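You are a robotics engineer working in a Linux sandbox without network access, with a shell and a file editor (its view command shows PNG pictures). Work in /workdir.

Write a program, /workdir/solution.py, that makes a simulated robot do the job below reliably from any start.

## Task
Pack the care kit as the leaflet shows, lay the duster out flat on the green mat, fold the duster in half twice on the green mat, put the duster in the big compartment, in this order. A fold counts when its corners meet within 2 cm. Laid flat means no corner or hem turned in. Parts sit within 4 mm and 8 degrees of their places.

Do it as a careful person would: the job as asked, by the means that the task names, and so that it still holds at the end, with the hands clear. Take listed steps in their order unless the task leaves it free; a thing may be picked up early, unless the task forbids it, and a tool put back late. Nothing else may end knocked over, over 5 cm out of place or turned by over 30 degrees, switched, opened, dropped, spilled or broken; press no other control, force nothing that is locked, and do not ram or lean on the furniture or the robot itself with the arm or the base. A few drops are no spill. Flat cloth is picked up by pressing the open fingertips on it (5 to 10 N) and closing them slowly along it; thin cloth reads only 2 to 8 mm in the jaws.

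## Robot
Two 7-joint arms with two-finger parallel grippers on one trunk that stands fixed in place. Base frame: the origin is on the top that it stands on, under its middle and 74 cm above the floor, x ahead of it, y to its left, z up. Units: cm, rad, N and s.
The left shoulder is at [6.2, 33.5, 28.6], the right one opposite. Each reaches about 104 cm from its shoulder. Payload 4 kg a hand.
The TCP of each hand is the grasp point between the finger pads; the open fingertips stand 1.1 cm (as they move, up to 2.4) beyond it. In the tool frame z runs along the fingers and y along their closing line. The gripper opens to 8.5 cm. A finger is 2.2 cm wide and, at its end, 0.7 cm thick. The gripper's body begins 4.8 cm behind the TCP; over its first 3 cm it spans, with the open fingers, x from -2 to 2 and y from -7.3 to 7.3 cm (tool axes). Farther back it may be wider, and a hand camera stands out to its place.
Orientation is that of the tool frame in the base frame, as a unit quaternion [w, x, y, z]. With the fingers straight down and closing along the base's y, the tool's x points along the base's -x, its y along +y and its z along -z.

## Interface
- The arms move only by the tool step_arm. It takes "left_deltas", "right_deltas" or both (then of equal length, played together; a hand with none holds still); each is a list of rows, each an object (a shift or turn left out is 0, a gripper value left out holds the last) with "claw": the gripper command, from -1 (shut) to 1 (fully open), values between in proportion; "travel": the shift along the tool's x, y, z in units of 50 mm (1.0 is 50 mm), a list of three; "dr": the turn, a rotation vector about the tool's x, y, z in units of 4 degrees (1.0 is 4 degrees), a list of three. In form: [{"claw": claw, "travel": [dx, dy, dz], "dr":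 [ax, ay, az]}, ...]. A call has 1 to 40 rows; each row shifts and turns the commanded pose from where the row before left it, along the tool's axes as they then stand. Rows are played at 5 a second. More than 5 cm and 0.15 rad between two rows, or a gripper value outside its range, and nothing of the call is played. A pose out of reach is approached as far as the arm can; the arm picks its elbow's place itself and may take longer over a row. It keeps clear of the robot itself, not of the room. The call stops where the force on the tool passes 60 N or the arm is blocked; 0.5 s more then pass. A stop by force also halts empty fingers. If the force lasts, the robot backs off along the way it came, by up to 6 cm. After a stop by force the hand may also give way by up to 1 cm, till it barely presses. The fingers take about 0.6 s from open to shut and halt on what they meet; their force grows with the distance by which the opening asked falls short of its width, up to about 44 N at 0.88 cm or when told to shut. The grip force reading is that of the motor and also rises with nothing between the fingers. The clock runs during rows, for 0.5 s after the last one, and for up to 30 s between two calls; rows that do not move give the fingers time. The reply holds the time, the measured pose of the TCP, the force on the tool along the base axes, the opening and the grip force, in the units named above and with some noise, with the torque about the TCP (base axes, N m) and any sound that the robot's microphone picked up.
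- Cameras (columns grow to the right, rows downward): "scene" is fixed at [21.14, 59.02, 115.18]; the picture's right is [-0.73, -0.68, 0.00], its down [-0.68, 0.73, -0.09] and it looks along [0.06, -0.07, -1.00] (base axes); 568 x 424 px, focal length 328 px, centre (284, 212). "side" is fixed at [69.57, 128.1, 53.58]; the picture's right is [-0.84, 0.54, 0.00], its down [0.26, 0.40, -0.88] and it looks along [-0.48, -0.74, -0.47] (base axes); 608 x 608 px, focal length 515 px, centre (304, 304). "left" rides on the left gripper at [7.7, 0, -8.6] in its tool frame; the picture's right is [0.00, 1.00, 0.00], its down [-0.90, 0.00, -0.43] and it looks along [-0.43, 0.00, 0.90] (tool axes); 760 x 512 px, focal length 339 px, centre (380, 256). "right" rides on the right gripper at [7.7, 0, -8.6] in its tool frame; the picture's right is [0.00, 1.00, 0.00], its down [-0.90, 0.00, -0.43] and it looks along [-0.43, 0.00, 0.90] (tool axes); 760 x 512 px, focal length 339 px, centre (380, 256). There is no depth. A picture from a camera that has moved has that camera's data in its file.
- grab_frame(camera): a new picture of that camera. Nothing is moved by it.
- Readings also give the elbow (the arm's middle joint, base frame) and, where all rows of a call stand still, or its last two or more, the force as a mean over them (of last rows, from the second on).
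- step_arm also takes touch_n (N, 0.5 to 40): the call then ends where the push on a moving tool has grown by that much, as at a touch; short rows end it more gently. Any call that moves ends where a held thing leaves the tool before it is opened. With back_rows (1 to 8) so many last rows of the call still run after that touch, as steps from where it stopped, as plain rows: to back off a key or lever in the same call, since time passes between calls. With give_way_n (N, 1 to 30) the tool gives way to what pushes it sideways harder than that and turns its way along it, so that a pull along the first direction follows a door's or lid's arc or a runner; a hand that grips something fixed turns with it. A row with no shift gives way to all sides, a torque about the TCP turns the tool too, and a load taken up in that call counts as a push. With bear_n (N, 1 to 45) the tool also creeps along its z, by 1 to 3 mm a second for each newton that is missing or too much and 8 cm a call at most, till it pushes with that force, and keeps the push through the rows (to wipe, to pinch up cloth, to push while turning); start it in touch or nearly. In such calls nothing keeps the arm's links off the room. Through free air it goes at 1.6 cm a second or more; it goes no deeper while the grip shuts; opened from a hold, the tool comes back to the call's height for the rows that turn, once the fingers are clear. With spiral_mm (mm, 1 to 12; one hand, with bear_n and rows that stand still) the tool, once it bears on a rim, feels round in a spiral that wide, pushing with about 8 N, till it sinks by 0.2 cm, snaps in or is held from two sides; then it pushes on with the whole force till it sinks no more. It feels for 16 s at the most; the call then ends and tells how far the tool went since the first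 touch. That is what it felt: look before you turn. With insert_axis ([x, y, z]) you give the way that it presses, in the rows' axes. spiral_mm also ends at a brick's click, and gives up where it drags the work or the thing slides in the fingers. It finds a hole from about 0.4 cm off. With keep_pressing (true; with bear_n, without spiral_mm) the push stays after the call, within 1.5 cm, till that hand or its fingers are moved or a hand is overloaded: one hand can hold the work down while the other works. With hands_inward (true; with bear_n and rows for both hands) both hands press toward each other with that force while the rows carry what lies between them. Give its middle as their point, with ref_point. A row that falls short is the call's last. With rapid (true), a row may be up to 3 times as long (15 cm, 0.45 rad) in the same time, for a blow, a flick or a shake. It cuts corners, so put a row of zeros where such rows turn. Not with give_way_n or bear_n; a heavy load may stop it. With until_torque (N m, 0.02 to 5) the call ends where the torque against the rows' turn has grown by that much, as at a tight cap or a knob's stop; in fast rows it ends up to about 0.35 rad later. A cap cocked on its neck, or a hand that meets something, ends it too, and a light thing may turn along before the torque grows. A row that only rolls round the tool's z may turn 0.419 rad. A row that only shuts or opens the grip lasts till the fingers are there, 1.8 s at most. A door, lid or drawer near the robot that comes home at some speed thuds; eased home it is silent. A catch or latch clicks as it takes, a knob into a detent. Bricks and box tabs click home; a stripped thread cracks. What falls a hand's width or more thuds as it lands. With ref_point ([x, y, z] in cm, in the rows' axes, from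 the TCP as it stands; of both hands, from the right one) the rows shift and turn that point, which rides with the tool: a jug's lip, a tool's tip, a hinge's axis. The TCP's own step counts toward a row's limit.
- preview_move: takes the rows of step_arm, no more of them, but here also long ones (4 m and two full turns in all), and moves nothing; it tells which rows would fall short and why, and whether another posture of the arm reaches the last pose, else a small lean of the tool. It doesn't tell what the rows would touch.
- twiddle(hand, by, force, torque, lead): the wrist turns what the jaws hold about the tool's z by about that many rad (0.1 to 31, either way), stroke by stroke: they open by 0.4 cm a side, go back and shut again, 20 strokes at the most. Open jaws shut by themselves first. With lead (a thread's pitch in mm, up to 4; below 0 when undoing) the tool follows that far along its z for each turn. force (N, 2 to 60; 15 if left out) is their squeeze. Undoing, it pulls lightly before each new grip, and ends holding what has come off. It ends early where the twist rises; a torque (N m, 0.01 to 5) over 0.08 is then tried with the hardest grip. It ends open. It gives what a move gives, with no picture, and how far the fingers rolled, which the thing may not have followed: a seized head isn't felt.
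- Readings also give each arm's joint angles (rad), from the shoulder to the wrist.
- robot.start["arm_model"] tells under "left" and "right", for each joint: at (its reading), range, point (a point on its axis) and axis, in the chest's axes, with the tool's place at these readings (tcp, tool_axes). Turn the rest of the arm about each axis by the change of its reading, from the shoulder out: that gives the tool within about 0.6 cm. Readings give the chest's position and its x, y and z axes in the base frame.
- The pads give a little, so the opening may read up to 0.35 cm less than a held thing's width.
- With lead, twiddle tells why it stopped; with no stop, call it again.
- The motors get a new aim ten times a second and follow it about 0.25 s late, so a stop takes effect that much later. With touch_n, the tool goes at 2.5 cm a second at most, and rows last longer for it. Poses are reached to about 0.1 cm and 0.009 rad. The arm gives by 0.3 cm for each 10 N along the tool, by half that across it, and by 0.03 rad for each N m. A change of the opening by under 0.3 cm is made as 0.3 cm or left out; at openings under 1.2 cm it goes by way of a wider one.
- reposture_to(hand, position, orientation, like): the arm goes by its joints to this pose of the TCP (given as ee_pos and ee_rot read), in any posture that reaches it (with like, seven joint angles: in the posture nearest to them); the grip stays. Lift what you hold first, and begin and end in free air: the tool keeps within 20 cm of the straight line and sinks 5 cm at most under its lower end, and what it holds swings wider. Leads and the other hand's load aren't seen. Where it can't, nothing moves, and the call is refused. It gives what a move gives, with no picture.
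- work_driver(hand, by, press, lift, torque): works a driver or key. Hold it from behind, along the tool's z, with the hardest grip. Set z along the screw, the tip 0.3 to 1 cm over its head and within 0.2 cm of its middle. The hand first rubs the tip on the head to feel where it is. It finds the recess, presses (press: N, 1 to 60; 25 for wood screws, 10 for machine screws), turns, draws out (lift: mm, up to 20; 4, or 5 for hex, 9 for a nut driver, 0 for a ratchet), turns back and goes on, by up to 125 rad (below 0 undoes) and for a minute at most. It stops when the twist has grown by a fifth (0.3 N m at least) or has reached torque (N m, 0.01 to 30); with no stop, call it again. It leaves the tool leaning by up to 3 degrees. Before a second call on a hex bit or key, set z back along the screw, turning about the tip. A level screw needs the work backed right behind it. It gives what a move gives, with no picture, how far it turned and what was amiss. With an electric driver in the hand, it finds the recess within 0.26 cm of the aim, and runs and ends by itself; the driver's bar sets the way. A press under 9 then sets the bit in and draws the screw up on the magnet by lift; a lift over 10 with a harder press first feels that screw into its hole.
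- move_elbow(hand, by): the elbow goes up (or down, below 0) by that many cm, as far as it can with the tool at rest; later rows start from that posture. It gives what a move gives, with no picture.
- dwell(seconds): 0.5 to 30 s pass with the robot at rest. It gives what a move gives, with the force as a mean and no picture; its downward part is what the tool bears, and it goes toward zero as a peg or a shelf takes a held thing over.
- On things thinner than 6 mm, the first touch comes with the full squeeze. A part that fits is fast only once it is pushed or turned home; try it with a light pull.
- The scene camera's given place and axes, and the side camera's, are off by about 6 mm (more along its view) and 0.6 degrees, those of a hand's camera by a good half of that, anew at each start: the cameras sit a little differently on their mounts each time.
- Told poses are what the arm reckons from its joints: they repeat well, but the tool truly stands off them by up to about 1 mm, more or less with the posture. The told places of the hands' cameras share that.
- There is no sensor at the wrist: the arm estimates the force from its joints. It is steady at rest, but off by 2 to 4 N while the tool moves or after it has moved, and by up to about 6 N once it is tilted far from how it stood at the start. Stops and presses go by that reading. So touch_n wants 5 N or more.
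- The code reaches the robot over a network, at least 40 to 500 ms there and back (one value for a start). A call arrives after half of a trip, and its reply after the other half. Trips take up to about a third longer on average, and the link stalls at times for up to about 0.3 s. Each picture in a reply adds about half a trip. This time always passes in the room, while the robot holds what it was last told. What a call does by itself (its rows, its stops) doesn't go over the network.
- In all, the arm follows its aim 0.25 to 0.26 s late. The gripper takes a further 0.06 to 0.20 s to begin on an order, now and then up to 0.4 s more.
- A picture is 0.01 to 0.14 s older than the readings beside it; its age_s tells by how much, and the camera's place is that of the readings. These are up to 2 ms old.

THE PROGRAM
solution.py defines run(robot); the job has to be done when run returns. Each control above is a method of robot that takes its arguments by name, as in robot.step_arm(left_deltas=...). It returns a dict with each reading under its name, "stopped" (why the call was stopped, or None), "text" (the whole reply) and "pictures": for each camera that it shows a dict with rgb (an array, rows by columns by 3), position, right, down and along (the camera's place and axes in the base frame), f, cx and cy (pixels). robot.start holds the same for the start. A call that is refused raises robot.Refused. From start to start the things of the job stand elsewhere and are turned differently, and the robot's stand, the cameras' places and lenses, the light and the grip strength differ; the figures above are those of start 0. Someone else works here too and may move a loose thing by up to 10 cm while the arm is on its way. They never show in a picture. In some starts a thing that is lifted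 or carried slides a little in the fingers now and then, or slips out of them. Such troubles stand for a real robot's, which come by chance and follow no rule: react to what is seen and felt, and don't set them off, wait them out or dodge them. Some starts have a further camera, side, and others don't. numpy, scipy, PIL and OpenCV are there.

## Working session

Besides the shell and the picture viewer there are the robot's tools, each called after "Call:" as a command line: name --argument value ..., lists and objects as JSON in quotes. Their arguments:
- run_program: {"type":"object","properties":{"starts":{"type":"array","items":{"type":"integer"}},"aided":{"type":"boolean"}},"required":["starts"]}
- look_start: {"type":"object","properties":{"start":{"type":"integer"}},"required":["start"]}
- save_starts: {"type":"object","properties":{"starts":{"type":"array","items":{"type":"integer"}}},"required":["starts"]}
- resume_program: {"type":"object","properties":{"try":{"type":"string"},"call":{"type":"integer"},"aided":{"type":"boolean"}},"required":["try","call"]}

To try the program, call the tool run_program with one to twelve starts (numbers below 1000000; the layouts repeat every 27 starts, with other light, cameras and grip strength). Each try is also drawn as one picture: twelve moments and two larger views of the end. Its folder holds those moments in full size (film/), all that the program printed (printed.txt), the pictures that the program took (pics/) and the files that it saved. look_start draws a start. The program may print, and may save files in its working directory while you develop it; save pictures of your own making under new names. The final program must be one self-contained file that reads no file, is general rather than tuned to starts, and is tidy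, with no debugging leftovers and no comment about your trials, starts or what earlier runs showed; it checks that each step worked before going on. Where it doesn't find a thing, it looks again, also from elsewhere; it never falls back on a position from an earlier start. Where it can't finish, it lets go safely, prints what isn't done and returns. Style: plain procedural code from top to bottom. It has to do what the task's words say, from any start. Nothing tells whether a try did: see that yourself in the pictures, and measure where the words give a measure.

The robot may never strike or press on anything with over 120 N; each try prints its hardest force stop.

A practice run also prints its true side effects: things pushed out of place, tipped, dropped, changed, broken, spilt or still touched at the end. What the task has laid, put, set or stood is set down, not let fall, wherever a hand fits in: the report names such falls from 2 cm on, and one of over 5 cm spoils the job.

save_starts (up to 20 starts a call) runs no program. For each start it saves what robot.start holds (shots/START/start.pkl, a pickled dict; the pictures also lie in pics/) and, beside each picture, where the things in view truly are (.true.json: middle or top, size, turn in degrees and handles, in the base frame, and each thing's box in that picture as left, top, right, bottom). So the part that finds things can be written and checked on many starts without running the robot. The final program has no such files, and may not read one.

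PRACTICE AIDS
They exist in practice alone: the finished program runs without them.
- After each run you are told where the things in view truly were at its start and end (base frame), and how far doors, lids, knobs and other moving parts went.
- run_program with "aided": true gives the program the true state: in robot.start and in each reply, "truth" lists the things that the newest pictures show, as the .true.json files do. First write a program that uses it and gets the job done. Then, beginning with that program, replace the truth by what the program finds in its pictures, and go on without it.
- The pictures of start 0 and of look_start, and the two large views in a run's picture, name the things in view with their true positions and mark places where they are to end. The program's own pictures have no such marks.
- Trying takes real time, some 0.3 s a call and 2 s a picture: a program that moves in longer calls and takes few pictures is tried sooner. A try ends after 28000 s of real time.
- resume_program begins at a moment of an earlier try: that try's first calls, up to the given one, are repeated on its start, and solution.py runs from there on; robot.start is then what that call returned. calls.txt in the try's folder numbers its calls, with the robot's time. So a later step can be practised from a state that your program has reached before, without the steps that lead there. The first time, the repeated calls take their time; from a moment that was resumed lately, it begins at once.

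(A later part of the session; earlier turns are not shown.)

```bash
cd /workdir && cat src/cloth.py
```

```text
# ---------------------------------------------------------------- seeing the duster
# An outline is a counter-clockwise ring of points, STEP apart. A tip is a convex corner of it.
SIDE, CELL, STEP = 29.8, 0.15, 0.25
SIGN = {"left": 1, "right": -1}


def across(v):
    return np.array([-v[1], v[0]])


def retreat(goal, hand, **options):
    """Flies to a pose in free air. An arm that falls short on the way is drawn outward and tries again."""
    for x, y, z in ((6, 0, 6), (3, 8, 2), (8, -2, 8), (0, 10, 0)):
        arrived = fly(goal, hand, **options)
        raise_elbows()
        if arrived:
            return
        move({hand: [raised(shifted(S["aim"][hand], (x, SIGN[hand] * y)), z)]})
    raise Unfinished(f"the {hand} arm is stuck")


def park(hand):
    retreat(pose((32, -18), 22, -np.pi / 2) if hand == "right" else pose((28, 72), 28, -2.2), hand)


def overview(shift):
    """Two pictures from high over the table in front of the left arm, with the right arm out of the way."""
    park("right")
    views = []
    for spot, yaw in (((26, 18.5), -np.pi / 2), ((30, -20.5), -np.pi)):
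        retreat(pose(S["shoulder"]["left"][:2] + spot + shift, 35, yaw), "left", gap=8.5)
        views.append(picture())
    return views


def map_of(views, colour, corner, size, z):
    """The cells of the plane at height z that have the colour in every view that shows them."""
    return np.fmin.reduce([from_above(view, mask_of(view, colour), corner, size, z, CELL) for view in views]) > 0.5


def largest_patch(mask):
    rings = cv2.findContours(np.uint8(mask), cv2.RETR_EXTERNAL, cv2.CHAIN_APPROX_NONE)[0]
    return max(rings, key=cv2.contourArea, default=np.zeros((1, 1, 2), np.int32))[:, 0, ::-1]


def find_mat():
    """Finds the middle of the green mat and the table's front edge."""
    for shift in ((0, 0), (7, 0), (4, 10)):
        views, corner = overview(shift), S["shoulder"]["left"][:2] - (20, 40)
        green, pale = [map_of(views, colour, corner, (90, 90), 0.1) for colour in ("mat", "table")]
        ring = largest_patch(cv2.morphologyEx(np.uint8(green), cv2.MORPH_OPEN, np.ones((9, 9))))
        low, high = ring.min(0), ring.max(0)
        beyond = pale[high[0] + 6:, low[1]:high[1] + 1].mean(1) < 0.5
        if np.all(np.abs((high - low) * CELL - 2 * MAT_HALF) < 2) and beyond.any():
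            S["mat"], S["edge"] = corner + CELL * (low + high) / 2, corner[0] + CELL * (high[0] + 6 + beyond.argmax())
            log("MAT", S["mat"], S["edge"], truth("green mat") and truth("green mat")["top"])  # DEV
            return
    raise Unfinished("the green mat was not found")


def outline_in(views, z):
    """The outline of the duster at the height z, on the table or in the big compartment, or None."""
    corner = np.array([0, S["mat"][1] - 56])
    size = (S["edge"] + 5, S["case"][1, 3] + CASE_SIZE[1] / 2 - corner[1])
    brown, orange, bright = [map_of(views, colour, corner, size, z) for colour in ("brown", "orange", "bright")]
    cells = corner + CELL * np.dstack(np.indices(brown.shape))
    x, y = np.moveaxis((cells - S["case"][:2, 3]) @ S["case"][:2, :2], -1, 0)
    by_case = orange & ((x > DIVIDER_X) | (y < -CASE_SIZE[1] / 2))
    mask = np.where(y > -CASE_SIZE[1] / 2 - 0.6, by_case, np.where(cells[..., 0] < S["edge"] - 0.4, brown, bright | orange))
    ring = corner + CELL * largest_patch(cv2.morphologyEx(np.uint8(mask), cv2.MORPH_OPEN, np.ones((3, 3))))
    if abs(area(ring)) < 40:
        return None
    ring = ndimage.gaussian_filter1d(ring[::int(np.sign(area(ring)))], 1.5, axis=0, mode="wrap")
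    run = np.r_[0, np.cumsum(np.linalg.norm(np.diff(ring, axis=0), axis=1))]
    return np.column_stack([np.interp(np.arange(0, run[-1], STEP), run, c) for c in ring.T])


def area(ring):
    return cv2.contourArea(ring.astype(np.float32), oriented=True)


def tips_on(ring):
    """The outline's tips, each with its index, point, angle, way into the cloth and the ways of its two sides."""
    def arm(sign, near, far):
        ways = np.roll(ring, -sign * far, 0) - np.roll(ring, -sign * near, 0)
        return np.arctan2(ways[:, 1], ways[:, 0])

    sharp = (arm(-1, 0, 10) - arm(1, 0, 10)) % (2 * np.pi)
    ahead, behind = arm(1, 3, 18), arm(-1, 3, 18)
    angle = (behind - ahead + 0.5) % (2 * np.pi) - 0.5
    peaks = np.flatnonzero((sharp == ndimage.minimum_filter1d(sharp, 21, mode="wrap")) & (sharp < 2.5))
    return [dict(k=k, at=ring[k], angle=angle[k], way=heading(ahead[k] + angle[k] / 2), ahead=heading(ahead[k]), behind=heading(behind[k]))
            for k in peaks]


def bow(ring, a, b):
    """How far the outline strays from the straight line on its way from one tip to another."""
    between = np.roll(ring, -a["k"], 0)[:(b["k"] - a["k"]) % len(ring) + 1]
    return np.abs((between - a["at"]) @ across(unit(b["at"] - a["at"]))).max()


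def look_at_compartment():
    views = [view_from(compartment() + shift, 24, yaw) for shift, yaw in (((0, 3), -np.pi / 2), ((-2, -6), -np.pi))]
    case_in(views)
    return views


def look_at_duster(z):
    """The duster's outline at the height z over what it lies on. Looks from elsewhere while it is not seen."""
    for shift in ((0, 0), (7, 0), (4, 10), (4, -8)):
        views = overview(shift)
        S["last views"] = views  # DEV
        ring = outline_in(views, z)
        if ring is None or ring[:, 1].min() > S["case"][1, 3] - CASE_SIZE[1] / 2 - 1:
            ring = outline_in(look_at_compartment(), z + FLOOR_Z - MAT_Z)
        if ring is not None:
            return ring
    raise Unfinished("the duster was not found")


def box_of(ring):
    """The corners of the four-sided figure that fits the outline's sides, counter-clockwise from the near right one."""
    corners = cv2.boxPoints(cv2.minAreaRect(ring.astype(np.float32))).astype(float)
    corners = corners[np.argsort(bearing((corners - corners.mean(0)).T))]
    for _ in range(2):
        lines = []
        for a, b in zip(corners, np.roll(corners, -1, 0)):
            along, off = (ring - a) @ (b - a) / np.sum((b - a) ** 2), (ring - a) @ across(unit(b - a))
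            side = ring[(np.abs(along - 0.5) < 0.4) & (np.abs(off) < 4)]
            line = cv2.fitLine(np.float32(side if len(side) > 9 else [a, b]), cv2.DIST_HUBER, 0.2, 0.01, 0.01).ravel()
            lines.append(np.r_[across(line[:2]), across(line[:2]) @ line[2:]])
        corners = np.array([np.linalg.lstsq(np.array([p, q])[:, :2], [p[2], q[2]], rcond=None)[0] for p, q in zip(np.roll(lines, 1, 0), lines)])
    return corners


def has_shape(ring, size, short, over, blunt):
    """Whether the outline is a rectangle of this size along x and y, with its sides short or over and its corners blunt by no more."""
    corners = box_of(ring)
    off = np.linalg.norm(np.roll(corners, -1, 0) - corners, axis=1) - np.tile(size, 2)
    log("shape?", size, area(ring) / np.prod(size), area(ring) / area(corners), off, distance.cdist(corners, ring).min(1))  # DEV
    return np.all([-off < short, off < over, distance.cdist(corners, ring).min(1) < blunt]) and area(ring) > 0.96 * area(corners)


def compartment():
    return carried(S["case"], np.r_[COMPARTMENT, 0])[:2]


def put_in(ring):
    return np.abs((ring - compartment()) @ S["case"][:2, :2]).max() < 9.4


# ---------------------------------------------------------------- handling the duster

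def surface(point):
    return MAT_Z if np.all(np.abs(point - S["mat"]) < MAT_HALF) else ground_at(np.r_[point, 0])


def upright_at(point, z, yaw):
    return pose(point, z + TIP, yaw)


def low_pose(hand, point, z, yaw, beside, slack):
    """The easiest pose with both shut fingertips at the point and the height z, within about the slack of the yaw; its cost first."""
    swing, lean = [a.ravel() for a in np.meshgrid(np.linspace(-1.2, 1.2, 17), np.linspace(-0.75, 0.75, 21))]
    way = heading(yaw + swing).T
    back = TIP * np.sin(lean) - np.clip(lean * 2, -0.5, 0.5)
    poses = np.column_stack([point - way * back[:, None], z + TIP * np.cos(lean) + 1.1 * np.abs(np.sin(lean)), yaw + swing, way * lean[:, None]])
    cost = 3 * strain(hand, poses, beside) + 3 * np.abs(lean) + 0.5 * np.abs(swing) + 4 * np.maximum(0, np.abs(swing) - slack)
    return cost.min(), poses[cost.argmin()]


def tipped(point, z, yaw, lean):
    """The pose with the shut fingertips at the point and the height z."""
    p = pose((0, 0), 0, yaw, lean)
    p[:3] = np.r_[point, z] - tips_of(p)
    return p


def scooping(point, z, yaw, lean, gap):
    """The pose, leaned along the closing line, with the lower fingertip at the point and the height z."""
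    p = pose(point, z, yaw, lean)
    R = axes(p)
    p[:3] += gap / 2 * R[:, 1] * np.sign(R[2, 1]) - fingertips(gap) * R[:, 2]
    return p


def held():
    return [hand for hand in HANDS if 0.12 < opening(hand) < 2]


def come_over(poses, height, gap):
    """Brings the hands to this height over the poses. Tells whether they got there."""
    for hand in sorted(poses):
        fly(raised(poses[hand], height), hand, gap=gap)
    raise_elbows()
    return all(np.linalg.norm(tips_of(S["aim"][h]) - tips_of(raised(p, height))) < 3 for h, p in poses.items())


def come_down(poses, gap):
    """Brings the hands over the poses and down to them. Tells whether they got there."""
    legs = (10, 5), (3, 1.5, 0.6, 0)
    return come_over(poses, 10, gap) and all(move({h: [raised(p, z) for z in leg] for h, p in poses.items()}) for leg in legs)


def pinch(poses, gap):
    """Presses the open fingertips on the cloth, shuts them at the poses and lifts a little. Returns the hands that hold cloth."""
    gaps = gap * np.r_[1, np.linspace(1, 0, 7), 0, 0]
    paths = {h: [p + np.r_[(TIP - fingertips(g)) * axes(p)[:, 2], 0, 0, 0] for g in gaps] for h, p in poses.items()}
    if not come_down({h: raised(path[0], 0.2) for h, path in paths.items()}, gap):
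        return []
    if not move(paths, gap=gaps, bear_n=7):
        grip(poses, 0)
    log("pinched", {h: (opening(h), force(h)[2], measured(h)[2] - poses[h][2]) for h in poses})  # DEV
    move({h: [raised(p, 2.5)] for h, p in poses.items()}, step=1)
    S["aim"].update({h: measured(h) for h in poses})
    rel("lifted")  # DEV
    return held()


def let_go(hands, gap=3.0, sweeps=None):
    """Opens the fingers, sweeps the loose flap outward with them, draws them off along themselves and lifts the hands."""
    grip(hands, gap)
    if sweeps:
        move({h: [shifted(S["aim"][h], sweeps[h])] for h in hands}, step=1)
    back = {h: S["aim"][h] - np.r_[4 * axes(S["aim"][h])[:, 2], 0, 0, 0] for h in hands}
    glide({h: [p, raised(p, 6)] for h, p in back.items()}, step=2.5)


def set_down(hands):
    """Lowers what the hands still hold, over the free table, and lets go."""
    if held():
        spots = {h: tips_of(S["aim"][h])[:2] for h in held()}
        spots = {h: np.clip(spot, (14, 0), (S["edge"] - 8, S["mat"][1] + 12)) for h, spot in spots.items()}
        glide({h: [upright_at(spots[h], z, S["aim"][h][3]) for z in (tips_of(S["aim"][h])[2], surface(spots[h]) + 1.5)] for h in spots}, step=3)
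    let_go(hands)


def span_now():
    return tips_of(S["aim"]["left"])[:2] - tips_of(S["aim"]["right"])[:2]


def stretch(most):
    """Moves the hands apart until the cloth between them is taut, by so much at most. Returns a span that leaves it a little slack."""
    before = span_now()  # DEV
    move({h: [shifted(S["aim"][h], (0, SIGN[h] * most / 2))] for h in HANDS}, step=0.4, touch_n=6)
    log("stretched", np.linalg.norm(before), np.linalg.norm(span_now()), {h: (force(h), opening(h)) for h in HANDS}, S["reply"]["stopped"])  # DEV
    return np.linalg.norm(span_now()) - 1


# ---------------------------------------------------------------- opening the duster out
# What trails last when hanging cloth is drawn onto the table is a corner. With one corner held and any other spot, it is the next corner.

def easy_yaw(yaw):
    return np.clip(yaw, -4.0, -0.6)


def trail(hand):
    """Lets the duster hang from one hand and draws it down along the table, toward that hand's side. Tells whether that went well."""
    let_go([other(hand)])
    park(other(hand))
    now, way = S["aim"][hand], ((-19, 38), (-16, 32), (-5, 17), (14, 3), (20, 1.5))
    path = [upright_at((29, min(S["mat"][1] - 14, 29) + SIGN[hand] * y), z, easy_yaw(now[3])) for y, z in way]
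    return glide({hand: [upright_at(np.minimum(now[:2], (S["edge"] - 8, np.inf)), max(now[2], 24), now[3])] + path}, step=3.5)


def spread():
    """Lets the duster hang taut between the hands and draws it over the table's front edge toward the robot. Tells whether both held on."""
    line, middle = span_now(), np.mean([tips_of(S["aim"][h])[:2] for h in HANDS], axis=0)
    span, turn, edge = np.linalg.norm(line), wrap(np.pi / 2 - bearing(line)), S["edge"]
    hang, yaws = np.array([edge - 9, S["mat"][1] - 13]), {h: (S["aim"][h][3], easy_yaw(S["aim"][h][3] + turn)) for h in HANDS}
    if not glide({h: [upright_at(middle + t * (hang - middle) + SIGN[h] * span / 2 * heading(bearing(line) + t * turn), z, np.interp(t, (0, 1), yaws[h]))
                      for t, z in ((0, 12), (0.25, 22), (0.5, 28), (0.75, 31), (1, 32))] for h in HANDS}):
        return False
    span = stretch(38 - span)
    dus("hanging")  # DEV
    right = np.array([max(14, edge - 29.5), min(S["mat"][1] + 1 - span, 21)])
    ends, way = {"right": right, "left": right + (0, span)}, ((edge - 9, 32), (edge + 2, 32), (edge + 1, 20), (edge - 9, 9), (22, 3))
    last = {"left": raised(S["aim"]["left"], 99)}
    for hand in ("right", "left"):
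        last[hand] = low_pose(hand, ends[hand], 1.5, yaws[hand][1], raised(last[other(hand)], 6), 0.6)[1]
    return len(held()) == 2 and glide({h: [upright_at((x, ends[h][1]), z, last[h][3]) for x, z in way] + [last[h]] for h in HANDS}, step=3)


def pinch_point(ring, tip, side):
    """A point beside one side of the tip, deep enough to keep the pinch's crease away from a corner, and off the table's edge."""
    points = tip["at"] + 6 * heading(bearing(side) + np.linspace(0.5, 1.3, 9) * wrap(bearing(tip["way"]) - bearing(side))).T
    point = max(points, key=lambda point: min(2.1, cv2.pointPolygonTest(np.float32(ring), tuple(point), True)))
    return np.minimum(point, (S["edge"] - 3.5, np.inf))


def plan_pinch(hand, ring, trailing, misses):
    """The pose for pinching behind a tip that is sharp, easy to reach and far along the trailing way; or None.

    The pinch is on the tip's side that does not lead to the other hand, so that the cloth will hang at its full width.
    """
    beside, best = S["aim"][other(hand)], (np.inf, None)
    for tip, name in itertools.product(tips_on(ring), ("ahead", "behind")):
        point = pinch_point(ring, tip, tip[name]) + np.random.uniform(-0.7, 0.7, 2) * min(misses, 1)
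        line = SIGN[hand] * (point - tips_of(beside)[:2]) if held() else np.array([0, 20])
        turn, inward = wrap(np.pi / 2 - bearing(line)), tip[name] @ unit(tips_of(beside)[:2] - tip["at"])
        for yaw in wrap(bearing(tip[name]) - np.pi / 2, np.pi) + np.arange(-2, 2) * np.pi:
            hard, p = low_pose(hand, point, surface(point), yaw, beside, 0.3)
            cost = (0.5 * hard + abs(easy_yaw(p[3] + turn) - p[3] - turn) + 3 * max(tip["angle"], 1.4) - tip["at"] @ trailing
                    + (max(0, np.linalg.norm(line) - 27) + 5 * inward) * trailing[0])
            if cost < best[0] and abs(turn) < 2.3 and np.linalg.norm(line) > 12 and strain(hand, p[None], beside)[0] < 1:
                best = cost, p
                S["chosen"] = {hand: tip}; S["spot"] = p  # DEV
    return best[1]


def look_beside(hand):
    """The free hand lets go and looks, while the other one holds on. Returns the outline, or None."""
    let_go([hand])
    if not fly(pose((33, S["mat"][1] + 10), 35, -np.pi / 2) if hand == "left" else pose((38, S["mat"][1] - 23), 35, -np.pi), hand, gap=8.5):
        return None
    raise_elbows()
    views = [picture(hand)]
    S["last views"] = views * 2  # DEV
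    return outline_in(views, 0.4)


def open_out(ring):
    """Hand over hand: one hand keeps its hold while the other takes the corner that trails, until a whole hem lies on the far side."""
    hand, trailing, misses, spreads = "left", np.zeros(2), 0, 0
    for _ in range(14):
        p = plan_pinch(hand, ring, trailing, misses) if spreads < 3 else None
        show(hand if p is not None else "none", ring, tips_on(ring), S.get("chosen"))  # DEV
        if p is not None:
            misses = 0 if hand in pinch({hand: p}, 4 + 0.7 * min(misses, 3)) else misses + 1
        if len(held()) == 2 and spread():
            trailing, spreads = np.array([1, 0]), spreads + 1
            hand = hand if opening(hand) > max(0.38, opening(other(hand))) else other(hand)
        elif not held() or p is None and not spreads or misses > 3:
            break
        elif p is None or not misses:
            hand = other(held()[0])
            trailing, misses, spreads = np.array([0, SIGN[hand]]), 0, 0
            if not trail(other(hand)):
                break
            dus("trailed")  # DEV
        ring = look_beside(hand)
        seen(ring, 0, False)  # DEV
        if ring is None or far_hem(ring, 0):
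            break
    set_down(HANDS)


# ---------------------------------------------------------------- laying the duster flat
# A pinch creases the cloth, and a creased corner stays turned in. So the corners are slid over the table's edge and taken by their faces.

def far_hem(ring, slack):
    """The tips at the ends of a whole hem on the duster's far side, for each hand; or None. Slack, from 0 to 1, makes the test milder."""
    for a, b in itertools.permutations(tips_on(ring), 2):
        line = b["at"] - a["at"]
        square = all(1.2 - 0.1 * slack < tip["angle"] < 1.85 + 0.15 * slack for tip in (a, b))
        whole = 25.3 - 0.8 * slack < np.linalg.norm(line) < 31.5 and bow(ring, a, b) < 3.3 + 0.7 * slack
        if square and whole and unit(line)[1] > 0.75 - 0.05 * slack and area(ring) > 0.42 * SIDE ** 2:
            S["chosen"] = {"right": a, "left": b}  # DEV
            return {"right": a, "left": b}
    corners = box_of(ring)
    line = corners[2] - corners[1]
    if area(ring) > 0.65 * SIDE ** 2 and abs(np.linalg.norm(line) - SIDE) < 1.5 and distance.cdist(corners[1:3], ring).min(1).max() < 2.5:
        S["chosen"] = {}  # DEV
        return {h: dict(at=corners[k], way=unit(across(line) - SIGN[h] * line)) for h, k in (("right", 1), ("left", 2))}
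    return None


def slide(starts, goals, turns):
    """Both hands press on the duster at their starts and slide it to their goals, each turning by so much."""
    shares = np.r_[0, 0, 0, np.linspace(0, 1, 2 + int(max(np.linalg.norm(goals[h] - starts[h]) for h in HANDS) / 0.8))]
    spots = {h: starts[h] + shares[:, None] * (goals[h] - starts[h]) for h in HANDS}
    marks = [both_eased({h: upright_at(spots[h][k], surface(spots[h][k]) + 0.3, (t - 1) * turns[h] - np.pi / 2) for h in HANDS})
             for k, t in enumerate(shares)]
    if come_down(marks[0], 0):
        move({h: [mark[h] for mark in marks] for h in HANDS}, step=1.2, bear_n=8)
    dus("slid")  # DEV
    glide({h: [raised(S["aim"][h], 9)] for h in HANDS}, step=3)


def slide_hem(hem, beyond):
    """Slides the hem's corners to so far beyond the table's front edge and draws it straight."""
    starts = {h: tip["at"] + 6.4 * tip["way"] for h, tip in hem.items()}
    y = np.clip(np.mean(list(starts.values()), axis=0)[1], 30, 38)
    slide(starts, {h: np.array([S["edge"] + beyond - 4.5, y + 10.1 * SIGN[h]]) for h in HANDS},
          {h: np.clip(wrap(bearing((-1, -SIGN[h])) - bearing(hem[h]["way"])), -0.9, 0.9) for h in HANDS})


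def at_edge(hand, y, z, gap):
    """The pose that points along the table's front edge, with the lower fingertip just off it at this y and z."""
    back = SIGN[hand] * (np.pi / 2 - 0.25)
    return scooping((S["edge"] + 1.7, y), z, back - np.pi / 2, -1.05 * heading(back), gap)


def take_corners(ring, width):
    """Each hand comes from its side and shuts on the corner that hangs over the table's edge. Tells whether both hold."""
    rim = ring[np.abs(ring[:, 0] - S["edge"] + 0.5) < 1, 1]
    log("rim", rim.min(initial=99), rim.max(initial=0))  # DEV
    if not len(rim) or not 0.8 < np.ptp(rim) / width < 1.15:
        return False
    sides, gaps = {"right": rim.min(), "left": rim.max()}, np.r_[np.linspace(8.5, 0, 10), 0, 0]
    outside = {h: at_edge(h, sides[h] + 2.5 * SIGN[h], -5, 8.5) for h in HANDS}
    if come_over(outside, 14, 8.5) and move({h: [outside[h], shifted(outside[h], (0, -4.3 * SIGN[h]))] for h in HANDS}, step=1.5):
        move({h: [at_edge(h, sides[h] - 1.8 * SIGN[h], 0.2 - 5.2 * gap / 8.5, gap) for gap in gaps] for h in HANDS}, gap=gaps)
    rel("corners")  # DEV
    if len(held()) < 2:
        let_go(HANDS)
    return len(held()) == 2


def rolled(hand, point, z, roll, lean):
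    """The pose of a hand that holds a corner from its side, turned over by the share roll, from 0 to 1."""
    return tipped(point, z, (SIGN[hand] * (0.5 - roll) - 0.5) * np.pi, (0, -SIGN[hand] * lean))


def turn_over():
    """Lifts the duster by its far corners, lets it hang and draws it over the table's edge onto the mat. Tells whether both held on."""
    move({h: [raised(S["aim"][h], 4)] for h in HANDS}, step=1.5)
    span, edge, y = stretch(6), S["edge"], min(S["mat"][1] - 2.5, 43.5)

    def at(hand, x, y, z, roll, lean):
        return rolled(hand, (x, y + SIGN[hand] * span / 2), z, roll, lean)

    ends = np.array(list(itertools.product(np.arange(12, 20, 0.5), (0.9, 1.0, 1.08))))
    hard = strain("right", np.array([at("right", x, y, 1.8, 0.95, lean) for x, lean in ends]), S["aim"]["left"])
    end, lean = ends[np.argmin(hard + 0.3 * ends[:, 0] + 0.1 * ends[:, 1])]
    log("turn over", span, end, lean, hard.min())  # DEV
    way = [(edge - 1, tips_of(S["aim"]["left"])[1] - span / 2, 12, 0.2, 1), (edge - 4, y, 24, 0.4, 0.95), (edge - 4, y, 32, 0.5, 0.9),
           (edge + 3, y, 31, 0.5, 0.9), (edge + 1, y, 20, 0.5, 0.9), (edge - 9, y, 9, 0.7, 0.8)]
    paths = {h: [at(h, *mark) for mark in way + [(end + 9, y, 4, 0.9, lean), (end, y, 1.8, 0.95, lean)]] for h, lean in zip(HANDS, (0.3, lean))}
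    return len(held()) == 2 and glide(paths, step=3)


def lay_flat(hem):
    """Lays the duster out by its far hem. What hangs over the table's edge cannot be seen, so it is drawn back first."""
    for _ in range(3):
        if hem and max(tip["at"][0] for tip in hem.values()) > S["edge"] - 0.7:
            slide_hem(hem, -6)
            hem = far_hem(look_at_duster(0.3), 1)
        elif hem:
            slide_hem(hem, 2.5)
            ring = look_at_duster(0.2)
            show("slid", ring, tips_on(ring))  # DEV
            if take_corners(ring, SIDE):
                if turn_over():
                    dus("laid")  # DEV
                    let_go(HANDS, 2.5)
                else:
                    if held():
                        trail(held()[0])
                    set_down(HANDS)
            return


def off_mat(corners):
    """By how much the flat duster is off the mat, beyond what the left arm's column forces."""
    farthest = np.maximum(S["mat"] + MAT_HALF, (S["shoulder"]["left"][0] + 5.3 + SIDE, 0))
    return np.max([S["mat"] - MAT_HALF - corners, corners - farthest])


# ---------------------------------------------------------------- folding

def side_tip(corners, k):
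    """The middle of the side that follows the corner k, and the way into the cloth from there."""
    a, b = corners[k], corners[(k + 1) % 4]
    return (a + b) / 2, across(unit(b - a))


def first_fold(corners):
    """Both hands lift the duster by the ends of its middle line and lay the two hanging halves down together on the mat.

    Then they turn the strip, closed side to the right, and lay it with one end over the table's edge, ready for the second fold.
    """
    right, left = [far + unit(near - far) * (SIDE + np.linalg.norm(near - far)) / 4 for near, far in (corners[:2], corners[:1:-1])]
    way, half, gap = unit(left - right), np.linalg.norm(left - right) / 2 - 1.4, 5.0
    drop = (SIDE - gap) / 2
    poses = {"left": low_pose("left", left - 1.4 * way, MAT_Z, bearing(-way) - np.pi, S["aim"]["right"], 0)[1]}
    poses["right"] = low_pose("right", right + 1.4 * way, MAT_Z, bearing(-way), poses["left"], 0)[1]

    def lay(hand, hems, turn, forward):
        line, yaw = SIGN[hand] * half * heading(np.pi / 2 + turn), turn - np.pi * (1 + SIGN[hand] / 2)
        marks = (-3, drop + 3, 0), (-1, drop - 1, 0.1), (0.45 * drop, 0.62 * drop, 0.3), (0.8 * drop, 0.25 * drop + 0.5, 0.5), (drop, 1.3, 0.6)
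        return [tipped(hems + line + x * forward, z, yaw, -lean * forward) for x, z, lean in marks]

    on_mat, by_edge = S["mat"] + (2.3, -2), np.array([max(S["edge"] + 2.7, 45) - SIDE / 2, S["mat"][1] - 1.5])
    paths = {}
    for hand in HANDS:
        first = lay(hand, on_mat, 0, np.array([1, 0]))
        turning = [lay(hand, on_mat + t * (by_edge - on_mat), t * np.pi / 2, heading(-t * np.pi / 2))[0] for t in (0, 0.25, 0.5, 0.75)]
        paths[hand] = [raised(poses[hand], drop + 3)] + first, first[-2:0:-1] + turning + lay(hand, by_edge, np.pi / 2, np.array([0, -1]))
    if len(pinch(poses, gap)) == 2 and all(glide({h: paths[h][k] for h in HANDS}, step=2.5) for k in (0, 1)):
        dus("laid")  # DEV
        let_go(HANDS, 2.5, {h: (0, -2) for h in HANDS})
    else:
        set_down(HANDS)


def second_fold(ring):
    """Both hands take the strip's end that hangs over the table's edge, and turn it over onto the near end."""
    corners = box_of(ring)
    along = unit(corners[1] - corners[0])
    if not take_corners(ring, SIDE / 2):
        return
    paths = {}
    for hand in HANDS:
        start = tips_of(S["aim"][hand])[:2]
        shift = (SIDE - 2 * (start - corners[0]) @ along) * along
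        paths[hand] = [rolled(hand, start + t * shift, z, roll, 1.05) for t, z, roll in
                       ((0, 3, 0.1), (0.15, 7, 0.25), (0.4, 9.5, 0.45), (0.65, 8.5, 0.65), (0.87, 5, 0.82), (1, 2, 0.93))]
    if glide(paths, step=2):
        dus("held")  # DEV
        let_go(HANDS, 2.2)
    else:
        set_down(HANDS)


def put_away(corners, spine):
    """The left hand grips all layers at the last fold, on the side that faces about toward the angle spine.

    The upper finger comes straight down on them, so that they stay in line, while the lower one sweeps along the mat.
    The hand then draws the duster over the wall into the big compartment. Returns the angle toward which that side then faces.
    """
    start, way = min((side_tip(corners, k) for k in range(4)), key=lambda side: side[1] @ heading(spine))
    spine, point, middle, lean = bearing(-way), start + 2.2 * way, compartment(), 0.5
    gaps = 4.4 * np.r_[1, np.linspace(1, 0, 10), 0, 0]
    closing = [scooping(point - gap * np.cos(lean) * way, surface(start) + z, spine - np.pi / 2, lean * way, gap)
               for gap, z in zip(np.maximum(gaps, 0.8), np.interp(gaps, (0, 2), (0.69, 0.39)))]
    marks = [(point - 0.5 * way, surface(start) + 2.3, 0), (point - 1.5 * way + (0, 3), 3.8, 0.3), (point - 0.5 * way + (0, 8), 4.8, 0.7)]
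    marks = [mark for k, mark in enumerate(marks) if k == 0 or mark[0][1] < middle[1] - 8]
    marks += [(middle + (0, y), z, 1) for y, z in ((-19, 6), (-6, 6), (1, 4.5)) if middle[1] + y > marks[-1][0][1] + 2] + [(middle + (0, 6), 2.3, 1)]
    turns = [spine + t * (np.pi / 2 - spine) for _, _, t in marks]
    path = [tipped(spot, z, turn - np.pi / 2, -lean * heading(turn)) for (spot, z, _), turn in zip(marks, turns)]
    if room_for(closing[0], gaps[0], obstacles(None)) < 0.1:
        return spine
    if come_down({"left": closing[0]}, gaps[0]):
        move({"left": closing}, gap=gaps)
        dus("scooped"); rel("scooped")  # DEV
    if held() and glide({"left": path}, step=1.8):
        dus("put")  # DEV
        let_go(["left"], 2.4)
    else:
        set_down(["left"])
    return S["aim"]["left"][3] + np.pi / 2


def duster_job():
    """Takes the next step that the duster's look calls for, until it lies folded twice in the big compartment."""
    folds, spine, steps = 0, 0, []
    while steps.count(open_out) < 10:
        ring = look_at_duster(0.4 + 0.3 * folds)
        corners = box_of(ring)
        seen(ring, folds, False)  # DEV
        tries = collections.Counter(itertools.takewhile(lambda step: step is not open_out, steps[::-1]))
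        flat = has_shape(ring, (SIDE, SIDE), 1.5, 1.2, min(0.9 + 0.2 * steps.count(lay_flat), 1.5)) and off_mat(corners) < 2.5
        strip = folds > 0 and has_shape(ring, (SIDE, SIDE / 2), (5, 1.5, 5, 1.5), (1, 0.9, 1, 0.7), (1.1, 2, 2, 1.1))
        packet = folds == 2 and has_shape(ring, (SIDE / 2, SIDE / 2), 1.4, 1.1, 1.05)
        if packet and put_in(ring):
            show("done", ring)  # DEV
            return
        if packet and tries[put_away] < 4:
            show("put", ring)  # DEV
            look_at_compartment()
            spine, step = put_away(corners, spine), put_away
        elif strip and tries[second_fold] < 3:
            show("fold2", ring)  # DEV
            second_fold(ring)
            folds, spine, step = 2, 0, second_fold
        elif flat and tries[first_fold] < 3:
            show("fold1", ring)  # DEV
            first_fold(corners)
            folds, step = 1, first_fold
        elif far_hem(ring, 1) and tries[lay_flat] < (5 if area(ring) > 0.65 * SIDE ** 2 else not folds):
            show("hem", ring, tips_on(ring), S["chosen"])  # DEV
            lay_flat(far_hem(ring, 1))
            folds, step = 0, lay_flat
        else:
            open_out(ring)
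            folds, step = 0, open_out
        steps.append(step)
    raise Unfinished("the duster is not folded twice and in the big compartment")
```

```bash
cd /workdir && cat src/see.py src/kit.py src/main.py
```

```text
# ---------------------------------------------------------------- pictures
# A colour is a range of hue in degrees, one of saturation and one of brightness, with the bare table as white.
COLOURS = {"blue": (200, 245, 0.38, 1, 0.08, 9), "purple": (252, 310, 0.28, 1, 0.1, 9), "red": (-20, 12, 0.5, 1, 0.15, 9),
           "green": (98, 130, 0.33, 1, 0.2, 9), "lemon": (41, 98, 0.4, 1, 0.1, 9), "black": (170, 460, 0, 0.45, 0, 0.33),
           "bore": (0, 360, 0, 0.4, 0, 0.6), "steel": (170, 460, 0, 0.33, 0, 0.72), "mat": (115, 170, 0.25, 1, 0.08, 0.75),
           "table": (0, 360, 0, 0.25, 0.45, 9), "brown": (12, 52, 0.33, 1, 0.12, 9), "orange": (18, 48, 0.65, 1, 0.3, 9),
           "bright": (12, 52, 0.27, 1, 0.75, 9)}


def picture(hand="left"):
    shot = S["robot"].grab_frame(camera=hand)["pictures"][hand]
    keep(shot, hand)  # DEV
    S["last view"] = prepared(shot, hand, tool_place(measured(hand)), opening(hand))  # DEV
    return prepared(shot, hand, tool_place(measured(hand)), opening(hand))


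def prepared(shot, camera, tool, gap):
    """A view: the picture with the bare table as white and the fingers blanked out, and its camera's place and axes."""
    rgb = shot["rgb"].astype(np.float32)
    if camera not in S["white"]:
        px = rgb[::4, ::4].reshape(-1, 3) + 1
        pale = px[(px[:, 2] > 0.6 * px[:, 0]) & (px[:, 1] < 1.1 * px[:, 0]) & (px[:, 2] < 1.05 * px[:, 0])]
        S["white"][camera] = np.median(pale[pale.sum(1) > 0.7 * np.percentile(pale.sum(1), 95)], axis=0)
    img = rgb / S["white"][camera]
    told = np.array(shot["position"], float), np.column_stack([shot["right"], shot["down"], shot["along"]])
    view = dict(img=img, hsv=cv2.cvtColor(cv2.GaussianBlur(img, (0, 0), 0.7), cv2.COLOR_RGB2HSV), masks={}, told=told,
                f=shot["f"], centre=np.array([shot["cx"], shot["cy"]]) - 0.5)
    view = mounted(view, S["mount"].get(camera, np.zeros(6)))
    half, tip = gap / 2, fingertips(gap)
    finger = [(1.2, half, tip - 0.1), (1.2, half + 0.9, tip - 0.1), (1.2, half + 1.9, tip - 1.6), (1.2, half + 1.9, tip - 4), (1.2, half, tip - 4.3)]
    knuckle = [(1.5, half + 0.2, tip - 4.1), (1.5, half + 3.3, tip - 4.7), (1.5, half / 2 + 5.5, -5.6), (1.5, half / 2 + 0.3, -6)]
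    for spots, side in itertools.product((finger, knuckle), (-1, 1)):
        uv = project(view, carried(tool, [(x * face, y * side, z) for x, y, z in spots for face in (-1, 1)]))
        cv2.fillConvexPoly(img, cv2.convexHull(np.int32(uv)), (np.nan,) * 3)
    return view


def mounted(view, error):
    """The view with its camera shifted and turned on its mount by the six numbers of error."""
    at, R = view["told"]
    return dict(view, at=at + R @ error[:3], R=R @ rot(error[3:]))


def mask_of(view, colour):
    if colour not in view["masks"]:
        low, high, pale, rich, dark, bright = COLOURS[colour]
        hue, saturation, value = np.moveaxis(view["hsv"], -1, 0)
        inside = ((hue - low) % 360 <= high - low) & (saturation >= pale) & (saturation <= rich) & (value >= dark) & (value < bright)
        view["masks"][colour] = inside + 0 * view["img"][..., 0]
    return view["masks"][colour]


def project(view, points):
    d = (np.asarray(points, float) - view["at"]) @ view["R"]
    return view["centre"] + view["f"] * d[..., :2] / np.maximum(d[..., 2:], 1e-3)


def on_plane(view, uv, z):
    d = (np.asarray(uv, float) - view["centre"]) / view["f"]
    ray = np.concatenate([d, np.ones_like(d[..., :1])], -1) @ view["R"].T
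    return view["at"] + ray * ((z - view["at"][2]) / ray[..., 2:])


def sample(img, uv):
    """Bilinear values at the pixel places; nan outside of the picture."""
    uv = np.asarray(uv, np.float32)
    flat = uv.reshape(-1, uv.shape[-2], 2)
    out = cv2.remap(img, flat[..., 0], flat[..., 1], cv2.INTER_LINEAR, borderValue=(np.nan,) * 3)
    return out.reshape(uv.shape[:-1] + img.shape[2:])


def from_above(view, img, corner, size, z, cell):
    """An image of the view as a map of the plane at height z: rows run along x, columns along y."""
    x, y = np.meshgrid(*[corner[k] + cell * np.arange(int(size[k] / cell)) for k in (0, 1)], indexing="ij")
    return sample(img, project(view, np.dstack([x, y, np.full_like(x, z)])))


def edges_near(view, uv, normal, reach, colour=None):
    """The best edge within reach along each outward normal: where the colour ends or, with none, where a pocket's rim is."""
    steps = np.arange(-reach - 2, reach + 2.1, 0.5)
    line = uv[:, None] + steps[:, None] * normal[:, None]
    img = sample(view["img"], line)
    rise = img[:, 6:-2] - img[:, 2:-6]
    if colour is None:
        strength = rise[..., 0] - 2 * np.maximum(0, img[:, 8:, 2] - 0.75 * img[:, 8:, 0])
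    elif colour == "bore":
        strength = rise[..., 2] * (img[:, :-8, 2] < 0.6)
    else:
        mask = sample(mask_of(view, colour), line)
        strength = np.linalg.norm(rise, axis=2) * mask[:, :-8] * (1 - mask[:, 8:])
    strength = np.nan_to_num(strength)
    k = 1 + np.argmax(strength[:, 1:-1], axis=1)
    before, peak, after = [strength[np.arange(len(uv)), k + d] for d in (-1, 0, 1)]
    shift = steps[k + 4] + 0.25 * np.clip((after - before) / np.maximum(2 * peak - before - after, 1e-6), -1, 1)
    return uv + shift[:, None] * normal, peak > 0.08


def edge_fit(outlines, pixels, start, spread, reaches):
    """Varies the numbers, about as far as their spread allows, until a model's outlines lie on the pictures' edges.

    outlines(numbers) lists (view, model points, their outward normals in the picture, colour), and
    pixels(numbers, view, points) projects such points. Returns the numbers and the share of the outlines that was matched.
    """
    numbers = start = np.array(start, float)
    for reach in reaches:
        found, total = [], 0
        for view, points, normal, colour in outlines(numbers):
            uv = pixels(numbers, view, points)
            edge, good = edges_near(view, uv, normal, reach, colour)
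            found.append((view, points[good], normal[good], edge[good]))
            total += np.sum(np.isfinite(sample(view["img"], uv)[:, 0]))

        def misfit(scaled):
            return np.concatenate([np.sum((pixels(start + scaled * spread, v, p) - e) * n, axis=1) for v, p, n, e in found] + [scaled])

        fit = optimize.least_squares(misfit, (numbers - start) / spread, loss="soft_l1", f_scale=0.5, max_nfev=8)
        numbers = start + fit.x * spread
    return numbers, np.sum(np.abs(fit.fun[:-len(start)]) < 1.2) / max(total, 20)
# ---------------------------------------------------------------- the case and the parts
# A place is a 4 x 4 matrix. The case's x runs from the tray to the big compartment; a part's origin is the middle of its foot.
# A size is (length, width) for a rectangle and (diameter,) for a circle. A solid is (colour, middle, size, foot z, top z).
# A hold is the point between the fingertips, the hand's yaw on the part, the part's width there and the least height of the tips
# in the case. A part fits its pocket in so many ways, with this turn; a round one has none. Its rests are how it can lie.
CASE_SIZE, RIM_Z, TRAY_Z, FLOOR_Z, DIVIDER_X = np.array([33.0, 20.0]), 2.6, 1.8, 0.6, -3.25
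COMPARTMENT = np.array([6.5, 0.0])
RESTS = {"upright": (0, 0, 0), "toppled": (0, np.pi / 2, 0), "on its side": (np.pi / 2, 0, 0), "flipped": (np.pi, 0, 0)}
ROUND = dict(turn=0, ways=0, rests=("upright", "toppled"))
PARTS = {
    "fret eraser": dict(pocket=(-6.95, -2.05), hole=(4.55, 2.55), height=2.8, turn=0, ways=2, rests=("upright", "toppled", "on its side"),
                        holds=[((0, 0, 1.4), 0, 2.4, 2.0), ((0, 0, 1.65), np.pi / 2, 4.4, 2.7)],
                        solids=[("green", (0, 0), (4.32, 2.32), 0.06, 2.74)]),
    "string winder": dict(pocket=(-6.55, 5.35), hole=(4.95, 6.95), height=2.2, turn=-np.pi / 2, ways=1, patch=(1.3, -0.85),
                          rests=("upright", "on its side", "flipped"),
                          holds=[((1.89, -1.4, 1.0), 0, 1.9, 2.0), ((1.57, -1.4, 1.0), np.pi / 2, 3.6, 2.0)],
                          entry=[(0.3, 1.7, -0.12), (0.3, 0.75, -0.12), (-0.1, 0.72, -0.12), (-0.05, 0.3, -0.06)],
                          solids=[("blue", (1.89, -1.4), (2.86, 1.79), 0.18, 2.1), ("blue", (0.17, 0.03), (0.72, 4.24), 0.27, 2.1),
                                  ("black", (-1.79, 1.53), (2.89, 1.44), 0.31, 1.99)]),
    "steel slide": dict(ROUND, pocket=(-6.95, -7.05), hole=(2.55,), height=5.5, holds=[((0, 0, 3.0), 0, 2.4, 2.7)],
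                        solids=[("bore", (0, 0), (1.88,), 5.5, 5.5), (None, (0, 0), (2.4,), 0, 5.5)], lying=[("steel", (0, 0), (2.0,), 0, 5.5)]),
    "pick tin": dict(ROUND, pocket=(-12.95, 6.45), hole=(4.75,), height=3.0, holds=[((0, 0, 1.7), 0, 4.65, 2.7)],
                     rests=("upright", "toppled", "flipped"), solids=[("red", (0, 0), (4.6,), 2.15, 2.97), (None, (0, 0), (4.5,), 0, 2.15)]),
    "cleaner bottle": dict(ROUND, pocket=(-12.95, -7.15), hole=(3.35,), height=8.5, holds=[((0, 0, 3.7), 0, 3.2, 2.7)],
                           solids=[("blue", (0, 0), (1.86,), 7.05, 8.45), ("blue", (0, 0), (3.2,), 1.6, 5.4),
                                   (None, (0, 0), (3.1,), 5.6, 6.2), (None, (0, 0), (3.1,), 0, 1.6)]),
    "lemon oil bottle": dict(ROUND, pocket=(-12.95, -2.75), hole=(2.75,), height=7.5, holds=[((0, 0, 2.9), 0, 2.6, 2.7)],
                             solids=[("lemon", (0, 0), (2.56,), 0.08, 5.2), (None, (0, 0), (2.1,), 5.3, 5.9), ("black", (0, 0), (1.8,), 6.0, 7.45)]),
    "string wax stick": dict(ROUND, pocket=(-12.95, 1.35), hole=(2.15,), height=6.4, holds=[((0, 0, 3.5), 0, 2.0, 2.7)],
                             solids=[("purple", (0, 0), (1.93,), 0.08, 6.34)]),
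}


def border(middle, size, z, count=24):
    """Points around a circle or a rectangle at the height z, counter-clockwise."""
    around = heading(np.pi / 4 + np.arange(count) * 2 * np.pi / count).T
    if len(size) == 2:
        around /= np.abs(around).max(1, keepdims=True)
    return np.c_[middle + around * size / 2, np.full(count, z)]


def corners_of(solid, sunk=0):
    _, middle, size, foot, top = solid
    return np.vstack([border(middle, size, z, 24 if len(size) == 1 else 4) for z in (max(foot, sunk), top)])


def outward(along):
    """Normals of an outline that runs clockwise on the screen."""
    return along[:, ::-1] * [1, -1] / (np.linalg.norm(along, axis=1, keepdims=True) + 1e-9)


def fit_case(views, case, calibrate=False):
    """Fits the pockets' rims: the case's place, the left camera's error and the share that was matched."""
    rims = [border(part["pocket"], part["hole"], TRAY_Z, 32) for part in PARTS.values()]
    points = np.vstack([(r + np.roll(r, 1, 0)) / 2 for r in rims])
    along = np.vstack([np.roll(r, 1, 0) - r for r in rims])

    def pixels(numbers, view, points):
        return project(mounted(view, numbers[3:]) if calibrate else view, carried(flat_place(numbers, 0, numbers[2]), points))

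    def outlines(numbers):
        return [(v, points, outward(pixels(numbers, v, points + along / 10) - pixels(numbers, v, points)), None) for v in views]

    start = np.r_[case[:2, 3], bearing(case[:, 0]), [0] * 6 * calibrate]
    spread = np.r_[1, 1, 0.02, [0.4, 0.4, 0.4, 0.007, 0.007, 0.007] * calibrate]
    numbers, share = edge_fit(outlines, pixels, start, spread, (14, 7, 4, 2) if calibrate else (8, 3, 2))
    return flat_place(numbers, 0, numbers[2]), numbers[3:], share


def search_case(view):
    """The rough place of the case, from the pattern of the tray's pockets, or None."""
    cell, corner = 0.3, view["at"][:2] - 45
    cork = np.nan_to_num(from_above(view, view["img"][..., 0] - view["img"][..., 2], corner, (90, 90), TRAY_Z, cell))
    middle = np.mean([p["pocket"] for p in PARTS.values()], axis=0)
    best = (0.45, None)
    for yaw in np.radians(np.arange(0, 360, 4)):
        pattern, used = np.ones((81, 81), np.float32), np.zeros((81, 81), np.float32)
        shapes = [(used, 1, (-9.6, 0), (12.4, 18.6))] + [(pattern, 0, p["pocket"], p["hole"]) for p in PARTS.values()]
        for canvas, value, at, size in shapes:
            ring = carried(flat_place((0, 0), 0, yaw), border(at - middle, size, 0))
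            cv2.fillPoly(canvas, [np.int32(ring[:, 1::-1] / cell + 40.5)], value)
        pattern = (pattern - pattern[used > 0].mean()) * used
        match = cv2.matchTemplate(cork, pattern / np.sum(pattern ** 2), cv2.TM_CCORR) / 0.2
        if match.max() > best[0]:
            spot = corner + cell * (np.array(np.unravel_index(match.argmax(), match.shape)) + 40)
            best = match.max(), flat_place(spot, 0, yaw) @ flat_place(-middle, 0, 0)
    S["match"] = best[0]  # DEV
    return best[1]


def pocket_place(name):
    return S["case"] @ flat_place(PARTS[name]["pocket"], FLOOR_Z, PARTS[name]["turn"])


def upright(place):
    return place[2, 2] > 0.85


def solids_of(name, standing):
    """The part's solids; the slide, a mirror, looks different when it lies."""
    return PARTS[name]["solids"] if standing else PARTS[name].get("lying", PARTS[name]["solids"])


def lowest(name, place):
    return min(carried(place, corners_of(solid))[:, 2].min() for solid in PARTS[name]["solids"])


def silhouettes(name, place, views):
    """For each view and coloured solid of the part: points of its free outline, their normals in the picture and its colour."""
    solids, out = solids_of(name, upright(place)), []
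    sunk = TRAY_Z - place[2, 3] if "case" in S and np.linalg.norm((place - pocket_place(name))[:3, 3]) < 0.8 else 0
    corners = [corners_of(solid, sunk) for solid in solids]
    for view in views:
        flat = [project(view, carried(place, c)).astype(np.float32) for c in corners]
        hulls = [cv2.convexHull(uv, returnPoints=False).ravel() for uv in flat]
        for i, (colour, _, _, _, top) in enumerate(solids):
            if colour is None:
                continue
            hull = np.r_[hulls[i], hulls[i][0]]
            sides = np.diff(flat[i][hull], axis=0)
            run = np.r_[0, np.cumsum(np.linalg.norm(sides, axis=1) + 1e-6)]
            at = (np.arange(32) + 0.5) * run[-1] / 32
            points = np.column_stack([np.interp(at, run, c) for c in corners[i][hull].T])
            normal = outward(sides[np.searchsorted(run, at) - 1])
            outside = project(view, carried(place, points)) + 1.5 * normal
            free = np.ones(32, bool)
            for k, solid in enumerate(solids):
                if k != i and (solid[4] > top or solid[0] == colour and solid[4] == top or not upright(place)):
                    ring = flat[k][hulls[k]]
                    free &= np.any(np.sum((outside[:, None] - ring) * outward(np.roll(ring, -1, 0) - ring), axis=2) > 0, axis=1)
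            if free.any():
                out.append((view, points[free], normal[free], colour))
    return out


def fit_part(name, place, views, spread, reach=10):
    """Fits the part's outline, shifting and turning it along the base's axes by about the spread: its place and the matched share."""
    def moved(numbers):
        change = place_of(numbers)
        change[:3, 3] += place[:3, 3] - change[:3, :3] @ place[:3, 3]
        return change @ place

    numbers, share = edge_fit(lambda n: silhouettes(name, moved(n), views), lambda n, view, points: project(view, carried(moved(n), points)),
                              np.zeros(6), np.maximum(spread, 1e-4), (reach, 4, 2))
    return moved(numbers), share


def likeness(name, place, views, slack=0.2):
    """How well the part's colours fill its outlines at this place and stop there, from -1 to 1."""
    marks = [[]]
    for view, points, normal, colour in silhouettes(name, place, views):
        uv = project(view, carried(place, points))
        margin = max(3.2, slack * view["f"] / np.linalg.norm(place[:3, 3] - view["at"]))
        if colour == "bore":
            inner, ring, outer = [sample(view["img"], uv + k * margin * normal)[:, 2] for k in (-1, 0.5, 1.5)]
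            marks.append(np.clip(3 - 4 * inner / (np.fmax(ring, outer) + 1e-3), 0, 1) * np.clip(ring * 5, 0, 1))
        else:
            marks.append(sample(mask_of(view, colour), uv - margin * normal) - sample(mask_of(view, colour), uv + margin * normal))
    marks = np.concatenate(marks)
    return np.nansum(marks) / (np.isfinite(marks).sum() + 8)


def patches_of(solid, view):
    """The middles of the patches in the view that have the solid's colour and about its size."""
    colour, _, size, foot, top = solid
    _, _, boxes, centres = cv2.connectedComponentsWithStats(np.uint8(mask_of(view, colour) > 0))
    spots = on_plane(view, centres[1:], (foot + top) / 2) - view["at"]
    seen = boxes[1:, 4] * (spots @ view["R"][:, 2] / view["f"]) ** 2 / (size[0] * size[-1])
    return centres[1:][(seen > 0.3) & (seen < 8) & (np.linalg.norm(spots, axis=1) < 70)]


def crossings(patches):
    """The points over the table at which the lines of sight to patches in different views meet."""
    heights, points = np.arange(0.5, 9.5, 0.25)[:, None], []
    for (one, uv), (another, other_uv) in itertools.combinations(patches, 2):
        if one is not another:
            rays = on_plane(one, uv, heights), on_plane(another, other_uv, heights)
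            gaps = np.linalg.norm(rays[0] - rays[1], axis=1)
            point = np.mean(rays, axis=0)[gaps.argmin()]
            if gaps.min() < 1.2 and all(np.linalg.norm(point - known) > 0.6 for known in points):
                points.append(point)
    return points


def middle_of(name, place):
    return carried(place, (0, 0, PARTS[name]["height"] / 2))


def search_part(name, views, fallen):
    """The part's place, or None. It is taken to stand on the table unless it may have fallen."""
    part, best = PARTS[name], (0.4, None)
    taken = [middle_of(n, place) for n, place in S["parts"].items() if n != name]
    for rest in (None,) + (part["rests"] if fallen else ()):
        solid = solids_of(name, rest in (None, "upright"))[0]
        level = (solid[3] + solid[4]) / 2
        patches = [(view, uv) for view in views for uv in patches_of(solid, view)]
        points = crossings(patches) if rest else [on_plane(view, uv, level) for view, uv in patches]
        yaws = np.arange(0, 2 * np.pi, np.pi / 12) if part["ways"] or rest == "toppled" else [0]
        lie = place_of([0, 0, 0, *RESTS[rest or "upright"]]) @ flat_place(np.negative(part.get("patch", (0, 0))), -level, 0)
        seeds = [flat_place(point, point[2], yaw) @ lie for point in points for yaw in yaws]
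        seeds = [s for s in seeds if lowest(name, s) < 4 and all(np.linalg.norm(middle_of(name, s) - spot) > 1.7 for spot in taken)]
        spread = [1, 1, 1, 0.2, 0.2, 0.3] if rest else [1, 1, 0, 0, 0, 0.3 * bool(part["ways"])]
        for seed in sorted(seeds, key=lambda seed: -likeness(name, seed, views, 0.4))[:5]:
            place = fit_part(name, seed, views, spread, 14)[0]
            mark = likeness(name, place, views) - {None: 0, "upright": 0.05}.get(rest, 0.08)
            log("cand", name, rest, mark, off_truth(name, place)) if fallen else None  # DEV
            if mark > best[0] and -0.8 < lowest(name, place) < 4:
                best = mark, place
    S["share"] = best[0]  # DEV
    return best[1]

# ---------------------------------------------------------------- the job

def give_up():
    """Sets down what the hands hold, over the mat where that is known, and lifts them clear."""
    for hand in HANDS:
        if 0.12 < opening(hand) < 5 and S["reply"][hand + "_gripper_force"] > 5:
            now = S["aim"][hand]
            spot = work_spot() if hand == "left" and "mat" in S else now[:2]
            fly(pose(spot, max(now[2], CLEAR_Z + 2.5), now[3]), hand)
            move({hand: [raised(S["aim"][hand], TIP + 0.5 - S["aim"][hand][2])]}, step=0.5, touch_n=6)
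        grip([hand], min(8.5, opening(hand) + 2))
        glide({hand: [raised(S["aim"][hand], max(0, 20 - S["aim"][hand][2]))]})


def run(robot):
    robot = Counted(robot)  # DEV
    begin(robot)
    S.update(parts={}, packed=[])
    S["limit"] = LIMIT  # DEV
    undone = ["packing the kit", "laying out, folding and putting away the duster", "the last check of the kit"]
    try:
        park("right")
        note_parts(find_case())
        find_mat()
        for step in (pack_kit, duster_job, pack_kit):
            step()
            log("STEP DONE", step.__name__)  # DEV
            undone.pop(0)
        print("Done: the kit is packed, and the duster lies folded twice in the big compartment.")
    except (Unfinished, robot.Refused) as trouble:
        print(f"Stopped, as {trouble}. Not done: {'; '.join(undone)}.")
        with contextlib.suppress(robot.Refused):
            give_up()
```

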